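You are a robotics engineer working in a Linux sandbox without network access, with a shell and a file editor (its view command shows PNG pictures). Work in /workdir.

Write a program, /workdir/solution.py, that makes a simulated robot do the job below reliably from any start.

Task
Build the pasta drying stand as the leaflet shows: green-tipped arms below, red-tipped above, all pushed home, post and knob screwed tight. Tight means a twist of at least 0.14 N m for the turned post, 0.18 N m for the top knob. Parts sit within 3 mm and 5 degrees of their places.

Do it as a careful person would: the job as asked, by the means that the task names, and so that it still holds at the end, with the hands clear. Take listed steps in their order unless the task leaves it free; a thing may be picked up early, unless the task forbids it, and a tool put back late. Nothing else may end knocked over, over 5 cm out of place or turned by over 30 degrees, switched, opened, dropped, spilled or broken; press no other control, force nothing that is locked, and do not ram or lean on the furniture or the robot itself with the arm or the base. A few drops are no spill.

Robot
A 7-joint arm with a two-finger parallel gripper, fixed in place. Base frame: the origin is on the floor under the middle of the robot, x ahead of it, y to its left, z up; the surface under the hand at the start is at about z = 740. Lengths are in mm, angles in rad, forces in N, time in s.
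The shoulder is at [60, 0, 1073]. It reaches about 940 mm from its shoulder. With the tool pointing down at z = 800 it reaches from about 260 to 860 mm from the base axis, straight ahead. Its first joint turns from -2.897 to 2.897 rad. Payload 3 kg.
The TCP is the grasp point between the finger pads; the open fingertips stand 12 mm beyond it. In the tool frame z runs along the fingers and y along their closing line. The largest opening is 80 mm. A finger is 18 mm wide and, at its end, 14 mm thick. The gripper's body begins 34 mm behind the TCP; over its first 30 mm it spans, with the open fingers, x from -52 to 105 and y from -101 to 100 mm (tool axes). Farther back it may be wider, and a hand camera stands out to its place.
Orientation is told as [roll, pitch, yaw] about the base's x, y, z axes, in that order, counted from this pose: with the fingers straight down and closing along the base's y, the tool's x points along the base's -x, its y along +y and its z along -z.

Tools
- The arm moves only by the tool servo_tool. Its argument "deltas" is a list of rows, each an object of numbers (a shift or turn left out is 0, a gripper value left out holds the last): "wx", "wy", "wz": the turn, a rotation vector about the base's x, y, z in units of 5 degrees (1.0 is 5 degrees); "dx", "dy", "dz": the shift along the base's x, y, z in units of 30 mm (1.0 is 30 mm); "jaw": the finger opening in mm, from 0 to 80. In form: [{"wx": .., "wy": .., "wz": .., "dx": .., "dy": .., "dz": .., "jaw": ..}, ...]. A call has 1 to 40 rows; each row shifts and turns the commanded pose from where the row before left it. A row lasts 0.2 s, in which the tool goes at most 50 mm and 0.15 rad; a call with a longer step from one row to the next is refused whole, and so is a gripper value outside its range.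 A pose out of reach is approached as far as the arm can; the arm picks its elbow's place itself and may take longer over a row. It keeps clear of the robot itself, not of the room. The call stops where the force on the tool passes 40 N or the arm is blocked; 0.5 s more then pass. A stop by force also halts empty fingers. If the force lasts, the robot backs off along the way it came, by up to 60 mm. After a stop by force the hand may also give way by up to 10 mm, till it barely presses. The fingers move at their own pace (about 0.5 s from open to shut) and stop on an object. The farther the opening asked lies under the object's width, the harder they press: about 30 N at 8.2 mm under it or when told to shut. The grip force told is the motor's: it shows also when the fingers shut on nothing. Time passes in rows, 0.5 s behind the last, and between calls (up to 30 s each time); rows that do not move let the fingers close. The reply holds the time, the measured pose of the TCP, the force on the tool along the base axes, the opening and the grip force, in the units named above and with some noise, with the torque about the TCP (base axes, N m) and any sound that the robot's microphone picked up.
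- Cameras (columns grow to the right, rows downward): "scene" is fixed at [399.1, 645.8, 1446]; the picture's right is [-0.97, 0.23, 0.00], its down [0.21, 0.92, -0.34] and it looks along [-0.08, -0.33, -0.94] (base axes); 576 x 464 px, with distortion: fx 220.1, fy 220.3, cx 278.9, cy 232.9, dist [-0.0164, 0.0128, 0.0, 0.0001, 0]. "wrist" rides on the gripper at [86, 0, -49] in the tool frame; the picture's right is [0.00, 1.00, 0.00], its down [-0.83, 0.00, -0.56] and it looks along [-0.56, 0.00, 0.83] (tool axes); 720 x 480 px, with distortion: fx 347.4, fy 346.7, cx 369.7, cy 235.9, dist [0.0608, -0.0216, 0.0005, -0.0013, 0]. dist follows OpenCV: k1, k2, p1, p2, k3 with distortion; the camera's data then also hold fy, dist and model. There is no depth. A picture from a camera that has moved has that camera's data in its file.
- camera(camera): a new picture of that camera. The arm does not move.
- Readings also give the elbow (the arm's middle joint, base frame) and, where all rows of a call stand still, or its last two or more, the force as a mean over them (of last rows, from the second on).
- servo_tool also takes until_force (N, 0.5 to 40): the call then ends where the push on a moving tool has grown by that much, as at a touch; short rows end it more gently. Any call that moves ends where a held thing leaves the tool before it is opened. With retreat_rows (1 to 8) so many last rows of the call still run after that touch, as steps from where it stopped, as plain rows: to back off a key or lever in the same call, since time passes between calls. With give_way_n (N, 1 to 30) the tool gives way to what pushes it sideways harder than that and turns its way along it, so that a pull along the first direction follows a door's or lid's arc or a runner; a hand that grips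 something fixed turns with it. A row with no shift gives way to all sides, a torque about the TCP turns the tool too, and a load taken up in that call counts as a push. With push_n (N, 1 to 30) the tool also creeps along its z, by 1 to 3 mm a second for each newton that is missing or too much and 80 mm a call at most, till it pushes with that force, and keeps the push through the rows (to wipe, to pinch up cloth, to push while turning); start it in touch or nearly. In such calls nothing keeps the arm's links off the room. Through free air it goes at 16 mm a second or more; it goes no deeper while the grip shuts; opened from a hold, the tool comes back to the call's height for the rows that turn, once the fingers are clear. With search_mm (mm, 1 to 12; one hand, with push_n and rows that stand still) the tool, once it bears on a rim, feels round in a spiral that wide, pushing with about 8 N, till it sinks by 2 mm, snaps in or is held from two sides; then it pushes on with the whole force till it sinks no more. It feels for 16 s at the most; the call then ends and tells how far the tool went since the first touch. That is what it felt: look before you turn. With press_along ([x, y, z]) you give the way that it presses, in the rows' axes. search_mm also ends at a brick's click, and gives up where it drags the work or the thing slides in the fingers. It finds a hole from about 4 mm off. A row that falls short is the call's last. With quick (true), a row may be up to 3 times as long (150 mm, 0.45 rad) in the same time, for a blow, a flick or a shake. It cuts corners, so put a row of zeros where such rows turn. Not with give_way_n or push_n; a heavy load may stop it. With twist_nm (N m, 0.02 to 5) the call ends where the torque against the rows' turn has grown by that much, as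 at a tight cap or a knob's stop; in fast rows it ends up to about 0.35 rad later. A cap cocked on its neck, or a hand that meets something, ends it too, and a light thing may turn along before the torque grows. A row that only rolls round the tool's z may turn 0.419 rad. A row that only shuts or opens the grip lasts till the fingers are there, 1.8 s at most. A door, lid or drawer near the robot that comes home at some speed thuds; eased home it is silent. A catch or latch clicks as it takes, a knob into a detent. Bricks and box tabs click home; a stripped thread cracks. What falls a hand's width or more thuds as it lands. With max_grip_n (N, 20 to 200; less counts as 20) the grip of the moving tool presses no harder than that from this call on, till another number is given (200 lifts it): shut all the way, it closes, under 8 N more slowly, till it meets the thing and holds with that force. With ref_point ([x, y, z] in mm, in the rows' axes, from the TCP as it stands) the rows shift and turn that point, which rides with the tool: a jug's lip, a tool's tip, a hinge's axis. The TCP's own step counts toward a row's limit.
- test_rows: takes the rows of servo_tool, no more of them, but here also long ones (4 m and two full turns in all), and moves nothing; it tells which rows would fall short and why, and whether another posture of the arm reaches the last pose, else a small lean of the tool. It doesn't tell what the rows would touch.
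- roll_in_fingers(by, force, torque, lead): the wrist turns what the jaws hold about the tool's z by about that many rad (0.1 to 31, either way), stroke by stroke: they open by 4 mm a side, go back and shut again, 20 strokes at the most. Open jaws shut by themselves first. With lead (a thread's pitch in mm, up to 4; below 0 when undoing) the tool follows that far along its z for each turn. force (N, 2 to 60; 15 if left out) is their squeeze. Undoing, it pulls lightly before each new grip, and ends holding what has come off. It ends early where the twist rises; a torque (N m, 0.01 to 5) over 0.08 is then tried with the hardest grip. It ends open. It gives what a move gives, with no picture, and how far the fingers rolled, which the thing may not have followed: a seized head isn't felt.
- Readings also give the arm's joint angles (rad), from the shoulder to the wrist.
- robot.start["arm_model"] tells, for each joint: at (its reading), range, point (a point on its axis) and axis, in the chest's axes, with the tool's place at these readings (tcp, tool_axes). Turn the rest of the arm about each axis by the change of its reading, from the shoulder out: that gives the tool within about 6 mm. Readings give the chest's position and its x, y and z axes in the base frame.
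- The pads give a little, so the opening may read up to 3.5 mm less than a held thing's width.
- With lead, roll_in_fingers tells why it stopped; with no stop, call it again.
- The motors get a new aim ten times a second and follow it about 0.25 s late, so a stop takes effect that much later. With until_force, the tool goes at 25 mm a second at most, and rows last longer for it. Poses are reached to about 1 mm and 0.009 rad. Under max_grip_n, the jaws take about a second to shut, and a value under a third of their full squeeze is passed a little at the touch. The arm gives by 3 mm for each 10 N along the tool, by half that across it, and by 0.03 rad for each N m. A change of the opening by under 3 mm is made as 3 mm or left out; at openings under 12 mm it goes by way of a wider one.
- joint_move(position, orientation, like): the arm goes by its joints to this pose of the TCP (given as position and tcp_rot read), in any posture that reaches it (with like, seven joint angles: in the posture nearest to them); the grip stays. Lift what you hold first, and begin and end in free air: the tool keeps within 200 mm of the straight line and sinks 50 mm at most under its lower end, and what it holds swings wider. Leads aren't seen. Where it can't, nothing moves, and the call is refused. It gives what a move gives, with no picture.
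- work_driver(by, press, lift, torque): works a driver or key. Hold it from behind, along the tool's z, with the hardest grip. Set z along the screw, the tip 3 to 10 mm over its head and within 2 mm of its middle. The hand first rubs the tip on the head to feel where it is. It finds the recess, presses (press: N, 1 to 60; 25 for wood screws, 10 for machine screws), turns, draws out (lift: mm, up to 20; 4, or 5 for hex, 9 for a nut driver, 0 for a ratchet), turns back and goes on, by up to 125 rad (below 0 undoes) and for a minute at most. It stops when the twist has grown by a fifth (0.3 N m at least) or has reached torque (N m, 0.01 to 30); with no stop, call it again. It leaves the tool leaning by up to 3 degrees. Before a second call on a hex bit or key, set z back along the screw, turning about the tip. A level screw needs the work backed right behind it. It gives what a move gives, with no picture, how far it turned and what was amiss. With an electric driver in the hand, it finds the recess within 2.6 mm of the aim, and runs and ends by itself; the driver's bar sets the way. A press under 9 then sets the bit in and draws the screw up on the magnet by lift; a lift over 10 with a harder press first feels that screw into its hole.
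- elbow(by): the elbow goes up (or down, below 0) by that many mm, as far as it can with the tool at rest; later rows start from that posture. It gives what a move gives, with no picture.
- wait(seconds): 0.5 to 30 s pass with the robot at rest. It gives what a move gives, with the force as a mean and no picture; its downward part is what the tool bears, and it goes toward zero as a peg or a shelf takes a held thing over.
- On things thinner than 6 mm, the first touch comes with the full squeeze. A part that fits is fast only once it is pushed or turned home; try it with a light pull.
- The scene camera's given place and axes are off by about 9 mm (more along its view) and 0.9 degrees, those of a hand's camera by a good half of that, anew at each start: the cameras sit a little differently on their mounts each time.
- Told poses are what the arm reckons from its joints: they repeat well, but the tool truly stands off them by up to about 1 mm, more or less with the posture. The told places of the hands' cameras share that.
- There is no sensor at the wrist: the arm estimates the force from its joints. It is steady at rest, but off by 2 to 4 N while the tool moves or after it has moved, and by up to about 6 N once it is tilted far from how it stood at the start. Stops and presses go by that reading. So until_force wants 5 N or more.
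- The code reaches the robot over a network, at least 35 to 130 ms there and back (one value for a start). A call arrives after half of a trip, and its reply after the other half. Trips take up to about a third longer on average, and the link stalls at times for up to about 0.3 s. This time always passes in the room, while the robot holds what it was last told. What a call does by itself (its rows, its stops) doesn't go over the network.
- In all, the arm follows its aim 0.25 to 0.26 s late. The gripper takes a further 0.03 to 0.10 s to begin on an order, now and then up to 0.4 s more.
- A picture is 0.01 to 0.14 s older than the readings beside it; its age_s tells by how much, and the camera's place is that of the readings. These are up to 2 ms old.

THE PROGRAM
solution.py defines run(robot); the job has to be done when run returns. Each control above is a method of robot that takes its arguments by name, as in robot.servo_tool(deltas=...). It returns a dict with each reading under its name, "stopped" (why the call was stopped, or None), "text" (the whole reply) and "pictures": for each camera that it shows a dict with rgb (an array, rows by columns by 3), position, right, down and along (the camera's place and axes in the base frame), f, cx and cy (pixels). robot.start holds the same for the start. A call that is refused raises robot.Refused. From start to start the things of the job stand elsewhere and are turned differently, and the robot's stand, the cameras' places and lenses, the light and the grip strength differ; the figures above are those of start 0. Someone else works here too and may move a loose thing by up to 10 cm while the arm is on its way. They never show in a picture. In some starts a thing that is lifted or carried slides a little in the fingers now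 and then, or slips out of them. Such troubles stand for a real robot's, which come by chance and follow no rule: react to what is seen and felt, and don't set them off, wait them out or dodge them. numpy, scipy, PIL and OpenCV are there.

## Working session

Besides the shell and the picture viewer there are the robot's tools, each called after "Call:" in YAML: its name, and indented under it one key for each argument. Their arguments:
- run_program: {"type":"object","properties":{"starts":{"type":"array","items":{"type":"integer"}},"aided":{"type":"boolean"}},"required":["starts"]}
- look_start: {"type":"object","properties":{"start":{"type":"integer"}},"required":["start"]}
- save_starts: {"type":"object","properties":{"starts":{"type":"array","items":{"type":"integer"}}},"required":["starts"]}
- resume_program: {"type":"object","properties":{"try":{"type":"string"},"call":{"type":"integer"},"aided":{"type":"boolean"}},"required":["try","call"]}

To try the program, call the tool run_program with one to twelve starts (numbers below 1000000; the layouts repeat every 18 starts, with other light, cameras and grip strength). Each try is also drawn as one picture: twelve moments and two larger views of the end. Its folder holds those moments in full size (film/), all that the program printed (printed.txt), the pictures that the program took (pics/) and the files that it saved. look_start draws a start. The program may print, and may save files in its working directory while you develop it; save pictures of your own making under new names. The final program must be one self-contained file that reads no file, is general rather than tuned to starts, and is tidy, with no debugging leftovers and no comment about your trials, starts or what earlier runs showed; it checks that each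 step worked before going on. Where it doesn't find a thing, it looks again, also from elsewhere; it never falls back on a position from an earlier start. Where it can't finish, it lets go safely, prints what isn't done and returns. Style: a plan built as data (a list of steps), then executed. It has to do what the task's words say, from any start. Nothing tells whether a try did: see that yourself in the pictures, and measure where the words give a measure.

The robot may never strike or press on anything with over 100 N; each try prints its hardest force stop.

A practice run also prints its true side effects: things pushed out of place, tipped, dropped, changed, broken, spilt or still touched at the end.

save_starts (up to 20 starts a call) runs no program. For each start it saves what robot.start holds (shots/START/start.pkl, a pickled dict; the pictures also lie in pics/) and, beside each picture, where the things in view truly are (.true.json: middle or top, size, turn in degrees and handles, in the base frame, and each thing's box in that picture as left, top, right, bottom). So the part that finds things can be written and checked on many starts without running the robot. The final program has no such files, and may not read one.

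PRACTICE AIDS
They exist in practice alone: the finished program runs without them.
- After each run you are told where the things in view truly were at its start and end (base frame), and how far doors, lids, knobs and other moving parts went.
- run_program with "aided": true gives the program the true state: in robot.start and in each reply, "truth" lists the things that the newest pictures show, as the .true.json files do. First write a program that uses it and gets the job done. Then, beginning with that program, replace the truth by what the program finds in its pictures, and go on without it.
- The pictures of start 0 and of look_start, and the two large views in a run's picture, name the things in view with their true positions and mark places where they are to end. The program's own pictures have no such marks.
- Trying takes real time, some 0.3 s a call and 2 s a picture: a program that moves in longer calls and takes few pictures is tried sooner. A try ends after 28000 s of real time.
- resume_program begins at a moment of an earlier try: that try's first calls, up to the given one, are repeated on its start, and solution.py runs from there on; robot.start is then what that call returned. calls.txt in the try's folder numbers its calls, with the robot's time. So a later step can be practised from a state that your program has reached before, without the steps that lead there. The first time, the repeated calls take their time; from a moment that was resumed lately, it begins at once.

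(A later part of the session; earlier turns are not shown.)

```bash
cd /workdir && cat src/c_vision*
```

```text
# ----------------------------------------------------------------------------------------- vision

def ramp(values, zero, one):
    return np.clip((values - zero) / (one - zero), 0, 1)


def sample(image, pixels):
    """The image at a two-dimensional array of (column, row) places."""
    return cv2.remap(image, pixels.astype(np.float32), None, cv2.INTER_LINEAR, borderMode=cv2.BORDER_REPLICATE)


def materials(rgb):
    """For each material, how much each pixel looks like it."""
    smooth = cv2.GaussianBlur(rgb, (0, 0), 0.8)
    red, green, blue = np.log(smooth + 8).transpose(2, 0, 1)
    tint, hue = np.hypot(red - green, green - blue), np.degrees(np.arctan2(green - blue, red - green))
    table = ramp(blue - red, 0.05, 0.16) * ramp(green - red, -0.05, 0.02)
    level = np.median(smooth[..., 1][table > 0.5]) if table.mean() > 0.02 else np.median(smooth[..., 1])
    light = smooth[..., 1] / level
    pale = 0.5 * ramp(light, 0.2, 0.5) + 0.5 * ramp(light, 1.0, 1.5)
    maps = {"table": table,
            "white": ramp(tint, 0.15, 0.07) * pale,
            "paper": ramp(tint, 0.26, 0.16) * ramp(blue - red, 0.16, 0.05) * pale,
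            "wood": ramp(tint, 0.18, 0.3) * ramp(hue + 6 * ramp(light, 0.3, 0.9), 50, 56) * ramp(hue, 95, 80),
            "red": ramp(tint, 0.4, 0.65) * ramp(np.abs(hue), 27, 18),
            "green": ramp(tint, 0.25, 0.45) * ramp(np.abs(hue - 132), 35, 22)}
    brown = ramp(red - blue, 0.02, 0.14) * ramp(light, 1.1, 0.7)
    plain = (1 - maps["wood"]) * (1 - maps["red"] * ramp(light, 0.1, 0.2)) * (1 - maps["green"])
    maps["dark"] = np.maximum(brown, ramp(light, 0.2, 0.1)) * plain
    maps["steel"] = 1 - table
    maps["bright"] = 0.4 * maps["white"] + 0.8 * np.log(np.maximum(light, 0.8))
    return {name: values.astype(np.float32) for name, values in maps.items()}


def camera_place(picture):
    return frame(picture["position"], picture["right"], picture["along"])


class View:
    """One picture of the hand's camera."""

    def __init__(self, picture, eyes, tool, hand_things):
        self.eyes, self.tool, self.hand_things = eyes, tool, hand_things
        self.told = camera_place(picture)
        self.focal = np.array([picture["f"], picture.get("fy", picture["f"])])
        self.centre = np.array([picture["cx"], picture["cy"]])
        self.distortion = picture.get("dist", np.zeros(5))
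        self.rgb = picture["rgb"].astype(np.float32)
        self.maps = materials(self.rgb * eyes.balance)

    @property
    def camera(self):
        return self.told @ self.eyes.mount

    def pixels(self, local):
        """Where points, given in the camera's frame, show; far outside for those out of view."""
        flat = local[..., :2] / np.maximum(local[..., 2:], 1e-3)
        flat = flat / np.maximum(norm(flat, axis=-1, keepdims=True) / 1.6, 1)
        (x, y), square = np.moveaxis(flat, -1, 0), (flat ** 2).sum(axis=-1)
        k1, k2, p1, p2, k3 = self.distortion
        scale = 1 + square * (k1 + square * (k2 + square * k3)) + 2 * p1 * y + 2 * p2 * x
        return np.stack([x * scale + p2 * square, y * scale + p1 * square], axis=-1) * self.focal + self.centre

    def project(self, points):
        return self.pixels(apply(inv(self.camera), points))

    def shows(self, pixels, border=0):
        return ((pixels >= border) & (pixels <= np.array(self.rgb.shape[1::-1]) - 1 - border)).all(axis=-1)

    def cover(self, things):
        """The pixels that the things hide."""
        mask = np.zeros(self.rgb.shape[:2], np.uint8)
        for thing in things:
            for piece in thing.part.pieces:
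                hull = cv2.convexHull(self.project(apply(thing.place, piece.points)).astype(np.int32))
                cv2.fillConvexPoly(mask, hull, 1)
        return cv2.dilate(mask, np.ones((7, 7))).astype(np.float32)

    def outline(self, thing, piece, bodies):
        """Points on the piece's outline that nothing hides, and the outward normals in the picture."""
        camera = self.camera
        local = apply(inv(camera) @ thing.place, piece.points)
        local = local[local[:, 2] > 5]
        if len(local) < 4:
            return np.zeros((0, 3)), np.zeros((0, 2))
        flat = local[:, :2] / local[:, 2:]
        loop = cv2.convexHull(flat.astype(np.float32), returnPoints=False).ravel()
        loop = np.r_[loop, loop[0]]
        arc = np.r_[0, np.cumsum(norm(np.diff(flat[loop], axis=0), axis=1))] * self.focal[0]
        steps = np.arange(1, arc[-1] - 1, max(3, arc[-1] / 300))
        rays = np.column_stack([flat, 1 / local[:, 2]])[loop]
        here, ahead = (np.column_stack([np.interp(s, arc, values) for values in rays.T]) for s in (steps, steps + 0.5))
        here, ahead = (np.column_stack([r[:, :2], np.ones(len(r))]) / r[:, 2:] for r in (here, ahead))
        keep = self.shows(self.pixels(here), 5)
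        points, tangents = apply(camera, here[keep]), self.pixels(ahead[keep]) - self.pixels(here[keep])
        keep = np.ones(len(points), bool)
        for other, body in bodies:
            if body is not piece or other is not thing:
                back = inv(other.place)
                entry = body.entry(apply(back, origin(camera)), apply(back, points))
                keep &= entry > (1e6 if body.material in (piece.material, "finger") else 0.995)
        return points[keep], unit(tangents[keep])[:, ::-1] * (1, -1)

    def hole_evidence(self, hub):
        """Above 0 where the hub's low and high holes are as its pose says, below where they are swapped."""
        tone = np.log(cv2.GaussianBlur(self.rgb, (0, 0), 0.8).sum(axis=2) + 20)
        spot = np.vstack([np.c_[np.zeros(12), ring(radius, 12)] for radius in (1.5, 3.5, 5.5, 7.5)])
        evidence = 0.0
        for face in range(8):
            side = hub.place @ pose(turn=Z * face * np.pi / 4) @ pose(X * HUB_FLAT)
            facing = axis(side, 0) @ unit(origin(self.camera) - apply(side, Z * 26))
            pixels = np.array([self.project(apply(side, spot + Z * height)) for height in HOLE_HEIGHTS])
            if facing > 0.15 and self.shows(pixels).all():
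                low, high = sample(tone, pixels).std(axis=1) + 0.01
                evidence += facing * np.log(low / high) * (-1) ** face
        return evidence

    def pin_evidence(self, post):
        """How much the place of the post's pin shows the streaks of polished steel."""
        side = unit(np.cross(axis(post.place), post.middle - origin(self.camera)))
        spine = apply(post.place, np.outer(np.arange(POST_WOOD + 12, POST_LENGTH - 10, 4), Z))
        pixels = self.project(spine[:, None] + np.outer(np.arange(-4, 5), side))
        others = [self.maps["table"], self.maps["wood"], self.maps["dark"], self.cover(self.hand_things)]
        other = np.max([sample(values, pixels) for values in others], axis=0)
        contrast = sample(np.log(self.rgb.sum(axis=2) + 20), pixels).std(axis=1)
        return np.median(contrast) * (1 - other).mean() * self.shows(pixels).all()

    def edges(self, points, normals, material, reach):
        """How far along each normal the material ends, in pixels, and how clear that edge is.

        With a reach (mm) the edge is sought that far by colour; without, close by and exactly."""
        local = apply(inv(self.camera), points)
        spans = np.clip(max(reach, 0.7) * self.focal[0] / local[:, 2], 2.5, 60)[:, None]
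        ticks = np.arange(-np.ceil(spans.max()) - 4, np.ceil(spans.max()) + 4.1, 0.5)
        places = self.pixels(local)[:, None] + ticks[:, None] * normals[:, None]
        likeness = cv2.blur(sample(self.maps[material], places), (5, 1))
        drop = likeness[:, :-12] - likeness[:, 12:]
        colours = cv2.GaussianBlur(sample(self.rgb, places), (5, 1), 1.0)
        slope = norm(colours[:, 7:-5] - colours[:, 5:-7], axis=2)
        ticks, rows = ticks[6:-6], np.arange(len(points))
        if material == "steel":
            drop = np.maximum(drop, 0.3)
        cue = slope if reach == 0 else drop * (1 + ramp(slope, 0, 40))
        nearness = (np.abs(ticks) <= spans) * (1 - 0.4 * (ticks / spans) ** 2)
        best = np.argmax(cue * nearness, axis=1).clip(1, len(ticks) - 2)
        before, peak, after = (cue[rows, best + k] for k in (-1, 0, 1))
        bend = np.maximum(2 * (2 * peak - before - after), 1e-6)
        offsets = ticks[best] + 0.5 * np.clip((after - before) / bend, -0.5, 0.5)
        clarity = ramp(drop[rows, best], 0.05, 0.3) * ramp(slope[rows, best], 2, 10)
        return offsets, clarity * self.shows(places[rows, best + 6], 3)


@dataclass
class Fit:
    motion: np.ndarray      # takes the things from where they were thought to be to where they are
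    support: dict           # by material: the share of the outline that lies on an edge
    share: float = 0.0      # the same for the whole outline

    @property
    def quality(self):
        return np.mean(list(self.support.values())) if self.support else 0.0


class Eyes:
    """Finds and measures things with the hand's camera, whose mount it also calibrates."""

    def __init__(self, robot, hand):
        self.robot, self.hand = robot, hand
        self.seat = inv(hand.place) @ camera_place(robot.start["pictures"]["wrist"])    # as told, on the tool
        self.mount = np.eye(4)      # from the told place to the true one
        self.balance = np.ones(3, np.float32)
        self.calibrated = False

    def look(self):
        hand = self.hand
        picture = self.robot.camera(camera="wrist")["pictures"]["wrist"]
        tool = camera_place(picture) @ inv(self.seat)
        things = [Thing(fingers(hand.gap), tool)] + ([hand.held.moved(tool)] if hand.held else [])
        return View(picture, self, tool, things)

    def set_balance(self, views):
        """Takes the camera's colour cast out of these and all later views, going by the table's colour."""
        table = np.vstack([view.rgb[view.maps["table"] > 0.5] for view in views])
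        if len(table):
            balance = TABLE_COLOUR / np.median(table, axis=0)
            self.balance = (balance / balance.mean()).astype(np.float32)
            for view in views:
                view.maps = materials(view.rgb * self.balance)

    def fit(self, views, things, basis, spread, reach=10.0, hiders=(), mount_spread=(0,) * 6):
        """Moves the things as one body till their outlines lie on the edges in the views.

        The spreads are the expected shifts and turns of the things, along the axes of basis, and
        of the camera on its mount; reach is how far the edges may be from where they are expected."""
        spread = np.r_[spread, mount_spread] * np.tile(np.repeat([1, DEG], 3), 2)
        state, mount = np.zeros(12), self.mount
        for share in (1, 1, 0.6, 0.35, 0.2, 0.1, 0, 0, 0):
            motion = basis @ pose(*(state * spread)[:6].reshape(2, 3)) @ inv(basis)
            rows, offsets, clarity, kinds = self.measure(views, [thing.moved(motion) for thing in things],
                                                         motion @ basis, reach * share, hiders)
            if len(offsets) < 12:
                self.mount = mount
                return Fit(np.eye(4), {})
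            rows, change = rows * spread, np.zeros(12)
            weight = clarity * min(1, 150 * len(views) / len(offsets))
            for width in (8, 4, 2, 1) if share else (2, 1, 1):
                misses = (offsets - rows @ change) / (width * (0.6 + reach * share / 5))
                weighted = rows.T * (weight / (1 + misses ** 2) ** 2)
                change = np.linalg.solve(weighted @ rows + np.eye(12), weighted @ offsets - state)
            state += change
            self.mount = mount @ pose(*(state * spread)[6:].reshape(2, 3))
        on_edge = clarity * ramp(np.abs(offsets - rows @ change), 2.0, 1.0)
        support = {kind: on_edge[kinds == kind].mean() for kind in set(kinds.tolist()) if (kinds == kind).sum() > 7}
        return Fit(basis @ pose(*(state * spread)[:6].reshape(2, 3)) @ inv(basis), support, on_edge.mean())

    def best_fit(self, views, things, starts, basis, spread, reach, hiders=()):
        """The best of the fits that begin with each of the starts, which are motions of the things."""
        fits = [self.fit(views, [thing.moved(start) for thing in things], basis, spread, reach, hiders)
                for start in starts]
        return max((Fit(fit.motion @ start, fit.support, fit.share) for fit, start in zip(fits, starts)),
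                   key=lambda fit: fit.share)

    def slide(self, views, guesses, reach, hiders=(), lean=0):
        """Slides each guess over the table to its edges.  Gives the one that fits best, and how well.

        With a lean (degrees) it may also rise and tilt, as where it rests on something else."""
        results = []
        for guess in guesses:
            spin = 0 if guess.part in (FOOT, KNOB) and not guess.lying else 10
            fit = self.fit(views, [guess], pose(guess.middle), (reach, reach, lean, lean, lean, spin), reach, hiders)
            results.append((guess.moved(fit.motion), fit.quality))
        thing, quality = max(results, key=lambda result: result[1])
        if thing.part is POST and len(views) > 1:       # its wood looks alike from both ends
            ways = [thing, Thing(POST, thing.place @ pose(Z * POST_WOOD, X * np.pi))]
            thing = max(ways, key=lambda way: sum(view.pin_evidence(way) for view in views))
        return thing, quality

    @staticmethod
    def measure(views, things, basis, reach, hiders):
        """For each outline point: how it moves with the things and the mount, and where its edge is."""
        found = [(np.zeros((0, 12)), [], [], [])]
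        parts = [thing.part for thing in things]
        for view in views:
            around = things + list(hiders) + [thing for thing in view.hand_things if thing.part not in parts]
            bodies = [(thing, piece) for thing in around for piece in thing.part.pieces]
            for thing, piece in bodies[:sum(len(part.pieces) for part in parts)]:
                points, normals = view.outline(thing, piece, bodies) if piece.material else ([], [])
                if len(points):
                    local = apply(inv(view.camera), points)
                    moves = [(view.pixels(local + step / 100) - view.pixels(local)) * 100 for step in np.eye(3)]
                    pull = np.column_stack([(move * normals).sum(axis=1) for move in moves])
                    turned_pull = pull @ view.camera[:3, :3].T @ basis[:3, :3]
                    rows = np.hstack([turned_pull, np.cross(apply(inv(basis), points), turned_pull),
                                      -pull, -np.cross(local, pull)])
                    offsets, clarity = view.edges(points, normals, piece.material, reach)
                    scale = np.minimum(local[:, 2] / 130, 1)        # close by, a pixel is finer than the model
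                    found.append((rows * scale[:, None], offsets * scale, clarity, [piece.material] * len(points)))
        return [np.concatenate(column) for column in zip(*found)]


def ring(radius, count=16):
    return np.array([heading(a)[:2] * radius for a in np.arange(count) * 2 * np.pi / count])


def strip(first, last, *sides):
    return grid(np.linspace(first, last, 2 + int(abs(last - first) / 12)), sides)


class Chart:
    """The views joined into a map of the materials in a level plane."""

    CELL = 2.5

    def __init__(self, views, height, centre, radius, hiders=()):
        self.corner = centre[:2] - radius
        ticks = np.arange(0, 2 * radius, self.CELL)
        points = np.stack(np.broadcast_arrays(self.corner[0] + ticks, self.corner[1] + ticks[:, None], height), axis=-1)
        self.maps = {name: np.zeros(points.shape[:2], np.float32) for name in views[0].maps}
        total, bands = np.full(points.shape[:2], 1e-9, np.float32), np.array_split(points, 20)
        for view in views:
            pixels = np.vstack([view.project(band).astype(np.float32) for band in bands])
            steepness = np.vstack([np.abs(unit(band - origin(view.camera))[..., 2]) for band in bands])
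            hidden = sample(view.cover([*view.hand_things, *hiders]), pixels)
            weight = view.shows(pixels) * (1 - hidden) * steepness.astype(np.float32) ** 12
            for name, values in self.maps.items():
                values += weight * sample(view.maps[name], pixels)
            total += weight
        for values in self.maps.values():
            values /= total

    def table(self):
        """The outline of the table top."""
        mask = cv2.morphologyEx((self.maps["table"] > 0.5).astype(np.uint8), cv2.MORPH_CLOSE, np.ones((5, 5)))
        mask = cv2.morphologyEx(mask, cv2.MORPH_OPEN, np.ones((9, 9)))
        patches = cv2.findContours(mask, cv2.RETR_EXTERNAL, cv2.CHAIN_APPROX_SIMPLE)[0]
        if not patches:
            raise Setback("the table is not in view")
        hull = cv2.convexHull(max(patches, key=cv2.contourArea))
        return (hull * self.CELL + self.corner).astype(np.float32)

    def matches(self, pattern, turns, table, count, apart):
        """The best places and turns for a pattern, a list of (material, present or not, points)."""
        inside = np.zeros(self.maps["table"].shape, np.uint8)
        cv2.fillConvexPoly(inside, ((table - self.corner) / self.CELL).astype(np.int32), 1)
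        seeds = np.argwhere((self.maps[pattern[0][0]] > 0.4) & (inside > 0))[:, ::-1]
        seeds = seeds[::1 + len(seeds) // 6000]
        if not len(seeds):
            return []
        scores = np.ones((len(turns), len(seeds)))
        for index, turn in enumerate(turns):
            for material, present, points in pattern:
                cells = seeds[:, None] + points @ pose(turn=Z * turn)[:2, :2].T / self.CELL
                share = sample(self.maps[material], cells).mean(axis=1)
                scores[index] *= share if present else 1 - share
        best, turn, found = scores.max(axis=0), np.asarray(turns)[scores.argmax(axis=0)], []
        places = seeds * self.CELL + self.corner
        while len(found) < count and best.max() > 0.2:
            index = best.argmax()
            found.append((places[index], turn[index], best[index]))
            best = np.where(norm(places - places[index], axis=1) < apart, 0, best)
        return found


def arm_pattern(part):
    shaft = (-25, 25 - part.length)
    return [(part.pieces[1].material, True, strip(-8, 8, 0)), ("wood", True, strip(*shaft, 0)),
            ("wood", False, strip(*shaft, -13, 13))]


def on_side(part, height, way=X):
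    return frame(Z * height - way * part.length / 2, Z, way)


# For each part: its pattern from above, the turns to try, and the poses it may have in the pattern.
ALL_ROUND = np.arange(0, 360, 4) * DEG
LOOKS = {
    LEAFLET: ([("paper", True, strip(0, 10, *range(-195, 196, 30))),
               ("table", True, strip(-35, -22, *range(-195, 196, 30))),
               ("paper", False, strip(-5, 10, -245, -230)), ("paper", False, strip(-5, 10, 230, 245))],
              ALL_ROUND, [pose(-X * 10, Y * LEAFLET_LEAN)]),
    FOOT: ([("white", True, np.vstack([ring(30), ring(66)])), ("white", False, ring(94))], [0], [pose()]),
    POST: ([("wood", True, strip(-60, 60, -9, 0, 9)), ("wood", False, strip(-60, 60, -28, 28)),
            ("wood", False, grid((-92, 92), (-10, 10)))],
           ALL_ROUND, [frame(Z * 18 - X * POST_WOOD / 2, Z, X)]),
    HUB: ([("dark", True, np.vstack([ring(12), ring(22)])), ("dark", False, ring(50)), ("wood", False, ring(22))],
          [0], [pose(turn=Z * turn * DEG) for turn in (0, 15, 30)]),
    KNOB: ([("wood", True, np.vstack([ring(4), ring(10)])), ("wood", False, ring(26))], [0], [pose()]),
    **{part: (arm_pattern(part), ALL_ROUND,
              [frame((TIP_LENGTH / 2 - part.length, 0, height), Z, X) for height in (RACK_HEIGHT, 6)])
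       for part in (GREEN, RED)}}


def resting_poses(thing):
    """The ways in which a thing may have come to rest where it is."""
    part, spot = thing.part, pose([*thing.middle[:2], TABLE_Z])
    if part in (HUB, KNOB):
        lies = LOOKS[part][2] + [on_side(part, part.width / 2, heading(a)) for a in np.arange(0, 360, 20) * DEG]
    else:
        way = heading(bearing(axis(thing.place)))
        lies = [on_side(part, height, way) for height in ((18,) if part is POST else (RACK_HEIGHT, 6))]
    return [Thing(part, spot @ lie) for lie in lies]
```

```bash
cd /workdir && cat src/d_motion*; ls runs | tail -50
```

```text
# ----------------------------------------------------------------------- kinematics and clearance

HAND_DOWN = np.diag([-1.0, 1.0, -1.0])
HIGH_REACH = 400.0, 680.0       # how near and how far the hand goes while it is high up


def balls(radius, xs, ys, zs):
    return grid(xs, ys, zs, [radius])


HAND_BALLS = np.vstack([balls(16, (-36, -12, 12, 30), np.linspace(-85, 85, 8), (-50, -85)),
                        balls(20, (58, 87), (-8, 8), (-54,)),
                        balls(25, (-60, 60), (0,), (-125,)),
                        balls(48, (0,), (0,), (-125, -165, -207, -245))])


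def finger_balls(gap):
    one = np.vstack([balls(0, (-9, 0, 9), (0, 14), (12,)),
                     balls(7, (-2, 2), (7,), (5, -5)),
                     balls(11, (0,), (13,), (-22,))])
    return np.vstack([(one + (0, gap / 2, 0, 0)) * (1, side, 1, 1) for side in (-1, 1)])


def room_for(tools, tool_balls, obstacles):
    """For each pose of the tool, the least distance from its balls to the obstacles and the table."""
    centres = tool_balls[:, :3] @ tools[:, :3, :3].transpose(0, 2, 1) + tools[:, None, :3, 3]
    distances = [centres[..., 2] - TABLE_Z] + [thing.distance(centres) for thing in obstacles]
    return (np.min(distances, axis=0) - tool_balls[:, 3]).min(axis=1)


def part_balls(thing):
    rows = [(*apply(thing.place, Z * z), piece.high[1]) for piece in thing.part.pieces
            for z in np.linspace(piece.low[2], piece.high[2], 2 + int((piece.high[2] - piece.low[2]) / 15))]
    return np.array(rows)


class Kinematics:
    """The arm's own model, worked out for many postures at once."""

    def __init__(self, start):
        model = start["arm_model"]
        chest_x, _, chest_z = start["chest axes"]
        chest = frame(start["chest position"], chest_x, chest_z)
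        self.rest = np.array(model["at"])
        self.low, self.high = np.transpose(model["range"])
        self.points = apply(chest, model["point"])
        self.axes = unit(np.array(model["axis"]) @ chest[:3, :3].T)
        self.tool = chest @ frame(model["tcp"], model["tool_axes"][0], model["tool_axes"][2])
        self.shoulder = self.points[0]

    def outward(self, point):
        """The level line from the shoulder to a point."""
        return (point - self.shoulder) * (1, 1, 0)

    def forward(self, joints):
        """The tool's poses, and a point and the axis of each joint."""
        motion = np.tile(np.eye(4), (len(joints), 1, 1))
        points, axes = [], []
        for point, line, change in zip(self.points, self.axes, (joints - self.rest).T):
            points.append(motion[:, :3, :3] @ point + motion[:, :3, 3])
            axes.append(motion[:, :3, :3] @ line)
            step = np.tile(np.eye(4), (len(joints), 1, 1))
            step[:, :3, :3] = Rotation.from_rotvec(np.outer(change, line)).as_matrix()
            step[:, :3, 3] = point - step[:, :3, :3] @ point
            motion = motion @ step
        return motion @ self.tool, np.stack(points, axis=1), np.stack(axes, axis=1)

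    def solve(self, goals, seeds, margin=0.2):
        """The postures near the seeds that reach the goals, and whether each does."""
        goals, low, high = np.array(goals), self.low + margin, self.high - margin
        joints = np.clip(seeds, low, high)
        reached, busy = np.zeros(len(joints), bool), np.arange(len(joints))
        for _ in range(60):
            tools, points, axes = self.forward(joints[busy])
            turn = Rotation.from_matrix(goals[busy, :3, :3] @ tools[:, :3, :3].transpose(0, 2, 1)).as_rotvec()
            error = np.hstack([(goals[busy, :3, 3] - tools[:, :3, 3]) / 300, turn])
            reached[busy] = norm(error, axis=1) < 1e-3
            jacobian = np.concatenate([np.cross(axes, tools[:, None, :3, 3] - points) / 300, axes], axis=2)
            ease = np.tile([1, 1, 0.5, 1, 1, 1, 1], (len(busy), 1))
            for _ in range(2):
                eased = jacobian * ease[..., None]
                square = eased.transpose(0, 2, 1) @ eased + 1e-3 * np.eye(6)
                step = ease * (eased @ np.linalg.solve(square, error[..., None]))[..., 0]
                ease = ease * ~np.where(step < 0, joints[busy] <= low, joints[busy] >= high)
            step *= 0.4 / np.maximum(np.abs(step).max(axis=1, keepdims=True), 0.4)
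            joints[busy] = np.clip(joints[busy] + step, low, high)
            busy = busy[~reached[busy]]
            if not len(busy):
                break
        return joints, reached

    def seeds(self, goal):
        """Postures to solve from: with the elbow up and to either side, or with the wrist bent."""
        out = bearing(self.outward(origin(goal)))
        if axis(goal)[2] > -0.5:
            side = np.sign(np.cross(heading(out), axis(goal))[2])
            return [[out - 0.4 * side, 0.5, 0, 2, -side * twist, 1.5, roll]
                    for twist in (-1.3, 1.3) for roll in (-2.4, -0.8, 0.8)]
        rolls = wrap(out - bearing(-axis(goal, 0)) + 0.8) - 0.8 + np.array([0, -2, 2]) * np.pi
        return [[out - swivel, 0.5, swivel, 2, 0, 1, roll] for swivel in (0, -1.2, 1.2)
                for roll in rolls if self.low[6] - 1.2 < roll < self.high[6] + 1.2]

    def awkwardness(self, joints):
        """Grows as the elbow swings aside or back to the robot's mast, and as joints near their ends."""
        _, points, _ = self.forward(joints)
        side = unit(np.cross(points[:, 4] - self.shoulder, Z))
        swing = np.abs(((points[:, 3] - self.shoulder) * side).sum(axis=1))
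        behind = np.maximum(self.shoulder[0] - 70 - points[:, 3, 0], 0)
        cramp = np.maximum(0.5 - np.minimum(joints - self.low, self.high - joints), 0).sum(axis=1)
        stretch = np.maximum(1.0 - joints[:, 3], 0)
        return swing / 60 + behind / 10 + 8 * cramp + 25 * stretch ** 2 + np.abs(joints[:, 2]) / 2

    def clearance(self, joints, tool_balls, obstacles):
        """For each posture, the least distance from the arm to the obstacles and to the table."""
        tools, points, axes = self.forward(joints)
        elbow, wrist = points[:, 3], points[:, 4]
        links = [(wrist + axes[:, 5] * 85, 47), (wrist + axes[:, 5] * 85 - axes[:, 4] * 70, 45),
                 ((wrist + tools[:, :3, 3] - tools[:, :3, 2] * 207) / 2, 52), (wrist, 57)]
        links += [(wrist + (elbow - wrist) * share, 65) for share in (0.25, 0.5, 0.75, 1.0)]
        on_tool = tool_balls[:, :3] @ tools[:, :3, :3].transpose(0, 2, 1) + tools[:, None, :3, 3]
        centres = np.concatenate([on_tool, np.stack([centre for centre, _ in links], axis=1)], axis=1)
        radii = np.r_[tool_balls[:, 3], [radius for _, radius in links]]
        over_table = (centres[..., 2] - TABLE_Z - radii).min(axis=1)
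        apart = np.full(len(joints), 100.0)
        for thing in obstacles:
            apart = np.minimum(apart, (thing.distance(centres) - radii).min(axis=1))
        return apart, over_table


# --------------------------------------------------------------------------------------- the hand

class Hand:
    """The robot's controls in terms of poses; keeps track of the aim and of what is held."""

    def __init__(self, robot):
        self.robot = robot
        self.kinematics = Kinematics(robot.start)
        self.held = None        # a Thing, placed in the tool's frame
        self.note(robot.start)
        self.aim = self.place

    def note(self, reply):
        self.reply = reply
        self.place = pose(reply["position"])
        self.place[:3, :3] = Rotation.from_euler("xyz", reply["tcp_rot"]).as_matrix() @ HAND_DOWN
        self.joints = np.array(reply["joint angles"])
        self.force, self.torque = np.array(reply["wrist_force"]), np.array(reply["ft_torque"])
        self.gap = reply["finger_gap"]
        if reply["stopped"]:
            self.aim = self.place

    def check_hold(self):
        if self.held and self.gap < self.held.part.width * 0.6 - 2:
            name, self.held = self.held.part.name, None
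            raise Setback(f"the {name} slipped out of the fingers")

    def follow(self, aims, step=40.0, swing=0.14, jaw=None, **options):
        """Moves the tool through the poses.  Tells whether it got there without a stop."""
        rows = []
        for aim in aims:
            shift, turn = difference(self.aim, aim)
            count = int(np.ceil(max(norm(shift) / step, norm(turn) / swing, 1)))
            values = np.r_[shift / 30, turn / (5 * DEG)] / count
            row = dict(zip(("dx", "dy", "dz", "wx", "wy", "wz"), values.tolist()))
            rows += [row if jaw is None else dict(row, jaw=float(jaw))] * count
            self.aim = aim
        for first in range(0, len(rows), 40):
            self.note(self.robot.servo_tool(deltas=rows[first:first + 40], **options))
            self.check_hold()
            if self.reply["stopped"]:
                return False
        return True

    def go(self, aim, **options):
        """A straight move on which nothing should be met."""
        if not self.follow([aim], **options):
            raise Setback(f"a move was stopped: {self.reply['stopped']}")

    def shift(self, by, **options):
        self.go(pose(by) @ self.aim, **options)

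    def feel(self, by, force=8, step=4):
        """A slow move that ends at a touch.  Tells whether there was one."""
        return not self.follow([pose(by) @ self.aim], step=step, until_force=force)

    def settle(self, goal, point=(0, 0, 0)):
        """Goes to a pose and trims the aim till a point of the tool reads right."""
        self.go(goal, step=20)
        for _ in range(5):
            error = apply(goal, point) - apply(self.place, point)
            if norm(error) < 0.45 or norm(origin(self.aim) - origin(goal)) > 2.5:
                break
            self.shift(error * 0.7)

    def set_jaw(self, opening, squeeze=200):
        """A limit on the grip, even a high one, makes it shut gently.  A force stop halts it, so it is told again."""
        for _ in range(3):
            if self.follow([self.aim], jaw=opening, max_grip_n=squeeze):
                break

    def shut(self, width, squeeze):
        """Shuts the fingers on a thing, by small steps while they near it so that they meet it slowly."""
        steps = [{"jaw": width + spare} for spare in (11.1, 7.9, 4.7, 1.5) if 12 < width + spare < self.gap - 3]
        if steps:
            self.note(self.robot.servo_tool(deltas=steps, max_grip_n=squeeze))
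        self.set_jaw(0, squeeze)

    def release(self, opening):
        """Lets go.  Where the fingers stay short of the opening, a pad clings."""
        self.held = None
        self.set_jaw(opening)
        for tilt in (4, 5):
            if opening - self.gap > 1.05:
                self.peel(tilt * DEG)

    def peel(self, tilt):
        """Rocks the open hand to all sides, to free a pad that clings."""
        self.follow([self.aim @ pose(turn=way * tilt) for way in (X, -X, 0.6 * Y, -0.6 * Y, 0 * X)], swing=0.05)

    def swing_to(self, joints):
        """A move by the joints, which also fixes the elbow's place."""
        goal = self.kinematics.forward(joints[None])[0][0]
        with warnings.catch_warnings():
            warnings.simplefilter("ignore")     # Euler angles are not unique for a level hand
            angles = Rotation.from_matrix(goal[:3, :3] @ HAND_DOWN).as_euler("xyz")
        reply = self.robot.joint_move(position=origin(goal).tolist(), orientation=angles.tolist(), like=joints.tolist())
        self.aim = goal
        self.note(reply)
        self.check_hold()
        if self.reply["stopped"]:
            raise Setback(f"a move was stopped: {self.reply['stopped']}")

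    def roll(self, **options):
        """Screws down what is between the fingers.  Tells how far they rolled and why they stopped."""
        self.note(self.robot.roll_in_fingers(**options))
        self.aim = self.place
        rolled = re.search(r"fingers rolled: (-?[\d.]+)", self.reply["text"])
        return float(rolled[1]) if rolled else 0.0, self.reply["stopped"]

    @property
    def body(self):
        """The hand and what it holds, as balls in the tool's frame."""
        return np.vstack([HAND_BALLS, finger_balls(self.gap)] + ([part_balls(self.held)] if self.held else []))

    def choose(self, options, obstacles, room=20.0):
        """The best of the options, each a cost and a run of tool poses that ends at the work.

        Gives its index and the posture for its first pose."""
        if not options:
            raise NoRoom("there is no room for the fingers")
        kinematics = self.kinematics
        candidates = [(index, seed) for index, (_, run) in enumerate(options) for seed in kinematics.seeds(run[-1])]
        indices, joints = np.array([index for index, _ in candidates]), np.array([seed for _, seed in candidates])
        strain, apart = np.zeros(len(candidates)), np.full(len(candidates), np.inf)
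        for stage in reversed(range(len(options[0][1]))):
            joints, reached = kinematics.solve([options[index][1][stage] for index in indices], joints)
            indices, joints, strain, apart = (values[reached] for values in (indices, joints, strain, apart))
            if not len(indices):
                raise NoRoom("the place is out of reach")
            distance, over_table = kinematics.clearance(joints, HAND_BALLS, obstacles)
            apart = np.minimum(apart, np.where(over_table < 1, -1, distance))
            strain = np.maximum(strain, kinematics.awkwardness(joints))
        crowding = 20 * np.maximum(1 - apart / room, 0) ** 2 + np.where(apart < 1, 1000, 0)
        way = np.abs(joints - self.joints).sum(axis=1) / 5
        best = np.argmin(np.array([options[index][0] for index in indices]) + strain + crowding + way)
        if apart[best] < 1:
            raise NoRoom("there is no room for the hand")
        return indices[best], joints[best]

    def raised(self, joints, height):
        """The poses and postures on the way up to a height, drawing in or out where the reach calls for it."""
        kinematics = self.kinematics
        start = kinematics.forward(joints[None])[0][0]
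        rise, out = max(height - origin(start)[2], 0), kinematics.outward(origin(start))
        inward = unit(out) * np.clip(norm(out) - np.clip(norm(out), *HIGH_REACH), -rise / 2, rise)
        run = [start] + between(start, pose(Z * rise - inward) @ start, 1 + int(rise / 25))
        postures, reached = kinematics.solve(run, np.tile(joints, (len(run), 1)), margin=0.03)
        return run[-1], postures, reached.all()

    def legs(self, start, end, count):
        """So many runs of postures that lead from one to another, with the sag taken out where they meet."""
        marks = np.linspace(start, end, count + 1)
        tools = self.kinematics.forward(marks)[0]
        tools[:, 2, 3] = np.maximum(tools[:, 2, 3], np.linspace(tools[0, 2, 3], tools[-1, 2, 3], count + 1))
        marks = self.kinematics.solve(tools, marks, margin=0.03)[0]
        return [np.linspace(a, b, 3 + int(np.abs(b - a).max() / 0.05)) for a, b in zip(marks, marks[1:])]

    def travel(self, joints, obstacles):
        """Goes to a posture: up as far as needed, across by the joints, and down."""
        kinematics, body, routes = self.kinematics, self.body, []

        def room(postures):
            return np.minimum(*kinematics.clearance(np.vstack(postures), body, obstacles))

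        for count, height in itertools.product((1, 3), TABLE_Z + np.array([0, 130, 190, 250, 310, 370, 430])):
            (top, up, can_rise), (_, down, can_sink) = self.raised(self.joints, height), self.raised(joints, height)
            if can_rise and can_sink:
                legs, upright = self.legs(up[-1], down[-1], count), room([up, down])
                squeeze = max(min(upright[0], upright[len(up)], 10) - upright.min(), 0)     # beyond that at the ends
                least = min(room(legs).min(), 30 - squeeze)
                routes.append((least - height / 1000 - count / 5, top, legs))
                if least >= 30:
                    break
        if not routes or max(route[0] for route in routes) < 5:
            raise NoRoom("there is no free way for the arm")
        _, top, legs = max(routes, key=lambda route: route[0])
        if norm(origin(top) - origin(self.place)) > 5:
            self.go(top)
        for leg in legs:
            self.swing(leg)
        goal = kinematics.forward(joints[None])[0][0]
        if norm(origin(goal) - origin(self.aim)) > 2:
            self.go(goal)

    def swing(self, postures):
        """A move by the joints, split till the robot takes it and the tool keeps near a straight line."""
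        tools = self.kinematics.forward(postures)[0]
        path = tools[:, :3, 3]
        stray = norm(path - np.linspace(path[0], path[-1], len(path)), axis=1).max()
        sag = min(path[0, 2], path[-1, 2]) - path[:, 2].min()
        if stray < 120 and sag < 25:
            with suppress(self.robot.Refused):
                return self.swing_to(postures[-1])
        if len(path) < 4:
            return self.go(tools[-1])
        half = len(path) // 2
        self.swing(postures[:half + 1])
        self.swing(postures[half:])


049_start316
050_start316
051_start324
051_start325
051_start327
051_start328
051_start329
051_start330
051_start332
051_start333
051_start335
051_start338
052_start406
052_start407
052_start408
052_start409
052_start410
052_start411
053_start412
053_start413
053_start414
053_start415
053_start416
053_start417
054_start418
054_start419
054_start420
054_start421
054_start422
054_start423
055_start424
055_start426
055_start431
055_start432
055_start434
055_start436
056_start425
056_start427
056_start428
056_start429
056_start430
056_start433
057_start430
058_start430
059_start430
060_start430
061_start430
062_start4
063_start430
064_start4
```

```bash
cd /workdir && ls runs/056_start425 runs/056_start425/pics | head -120; tail -30 runs/056_start425/calls.txt | cut -c1-200; cat runs/056_start425/printed.txt
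```

```text
runs/056_start425:
calls.txt
film
film.png
pics
printed.txt
solution.py

runs/056_start425/pics:
000_scene.json
000_scene.png
000_wrist.json
000_wrist.png
003_wrist.json
003_wrist.png
005_wrist.json
005_wrist.png
008_wrist.json
008_wrist.png
011_wrist.json
011_wrist.png
014_wrist.json
014_wrist.png
016_wrist.json
016_wrist.png
018_wrist.json
018_wrist.png
021_wrist.json
021_wrist.png
023_wrist.json
023_wrist.png
026_wrist.json
026_wrist.png
029_wrist.json
029_wrist.png
040_wrist.json
040_wrist.png
049_wrist.json
049_wrist.png
064_wrist.json
064_wrist.png
067_wrist.json
067_wrist.png
069_wrist.json
069_wrist.png
072_wrist.json
072_wrist.png
095_wrist.json
095_wrist.png
097_wrist.json
097_wrist.png
100_wrist.json
100_wrist.png
105_wrist.json
105_wrist.png
141_wrist.json
141_wrist.png
143_wrist.json
143_wrist.png
145_wrist.json
145_wrist.png
147_wrist.json
147_wrist.png
164_wrist.json
164_wrist.png
176_wrist.json
176_wrist.png
178_wrist.json
178_wrist.png
180_wrist.json
180_wrist.png
182_wrist.json
182_wrist.png
199_wrist.json
199_wrist.png
213_wrist.json
213_wrist.png
215_wrist.json
215_wrist.png
217_wrist.json
217_wrist.png
220_wrist.json
220_wrist.png
243_wrist.json
243_wrist.png
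245_wrist.json
245_wrist.png
247_wrist.json
247_wrist.png
249_wrist.json
249_wrist.png
280_wrist.json
280_wrist.png
282_wrist.json
282_wrist.png
284_wrist.json
284_wrist.png
288_wrist.json
288_wrist.png
296_wrist.json
296_wrist.png
303_wrist.json
303_wrist.png
312_wrist.json
312_wrist.png
320_wrist.json
320_wrist.png
323_wrist.json
323_wrist.png
334_wrist.json
334_wrist.png
341_wrist.json
341_wrist.png
351_wrist.json
351_wrist.png
358_wrist.json
358_wrist.png
360_wrist.json
360_wrist.png
372_wrist.json
550 1095.1 s joint_move
551 1095.1 s camera
552 1098.2 s joint_move
553 1098.2 s camera
554 1102.5 s joint_move
555 1103.5 s servo_tool
556 1103.5 s camera
557 1107.3 s joint_move
558 1108.1 s servo_tool
559 1108.1 s camera
560 1113.8 s joint_move
561 1114.6 s servo_tool
562 1114.7 s camera
563 1122.8 s joint_move
564 1123.5 s servo_tool
565 1123.6 s camera
566 1131.8 s joint_move
567 1132.6 s servo_tool
568 1132.6 s camera
569 1137.3 s joint_move
570 1141.1 s joint_move
571 1141.9 s servo_tool
572 1142.0 s camera
573 1147.9 s joint_move
574 1148.7 s servo_tool
575 1148.7 s camera
576 1152.1 s joint_move
577 1152.9 s servo_tool
578 1153.0 s camera
579 1154.4 s servo_tool
The stand is built.
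```

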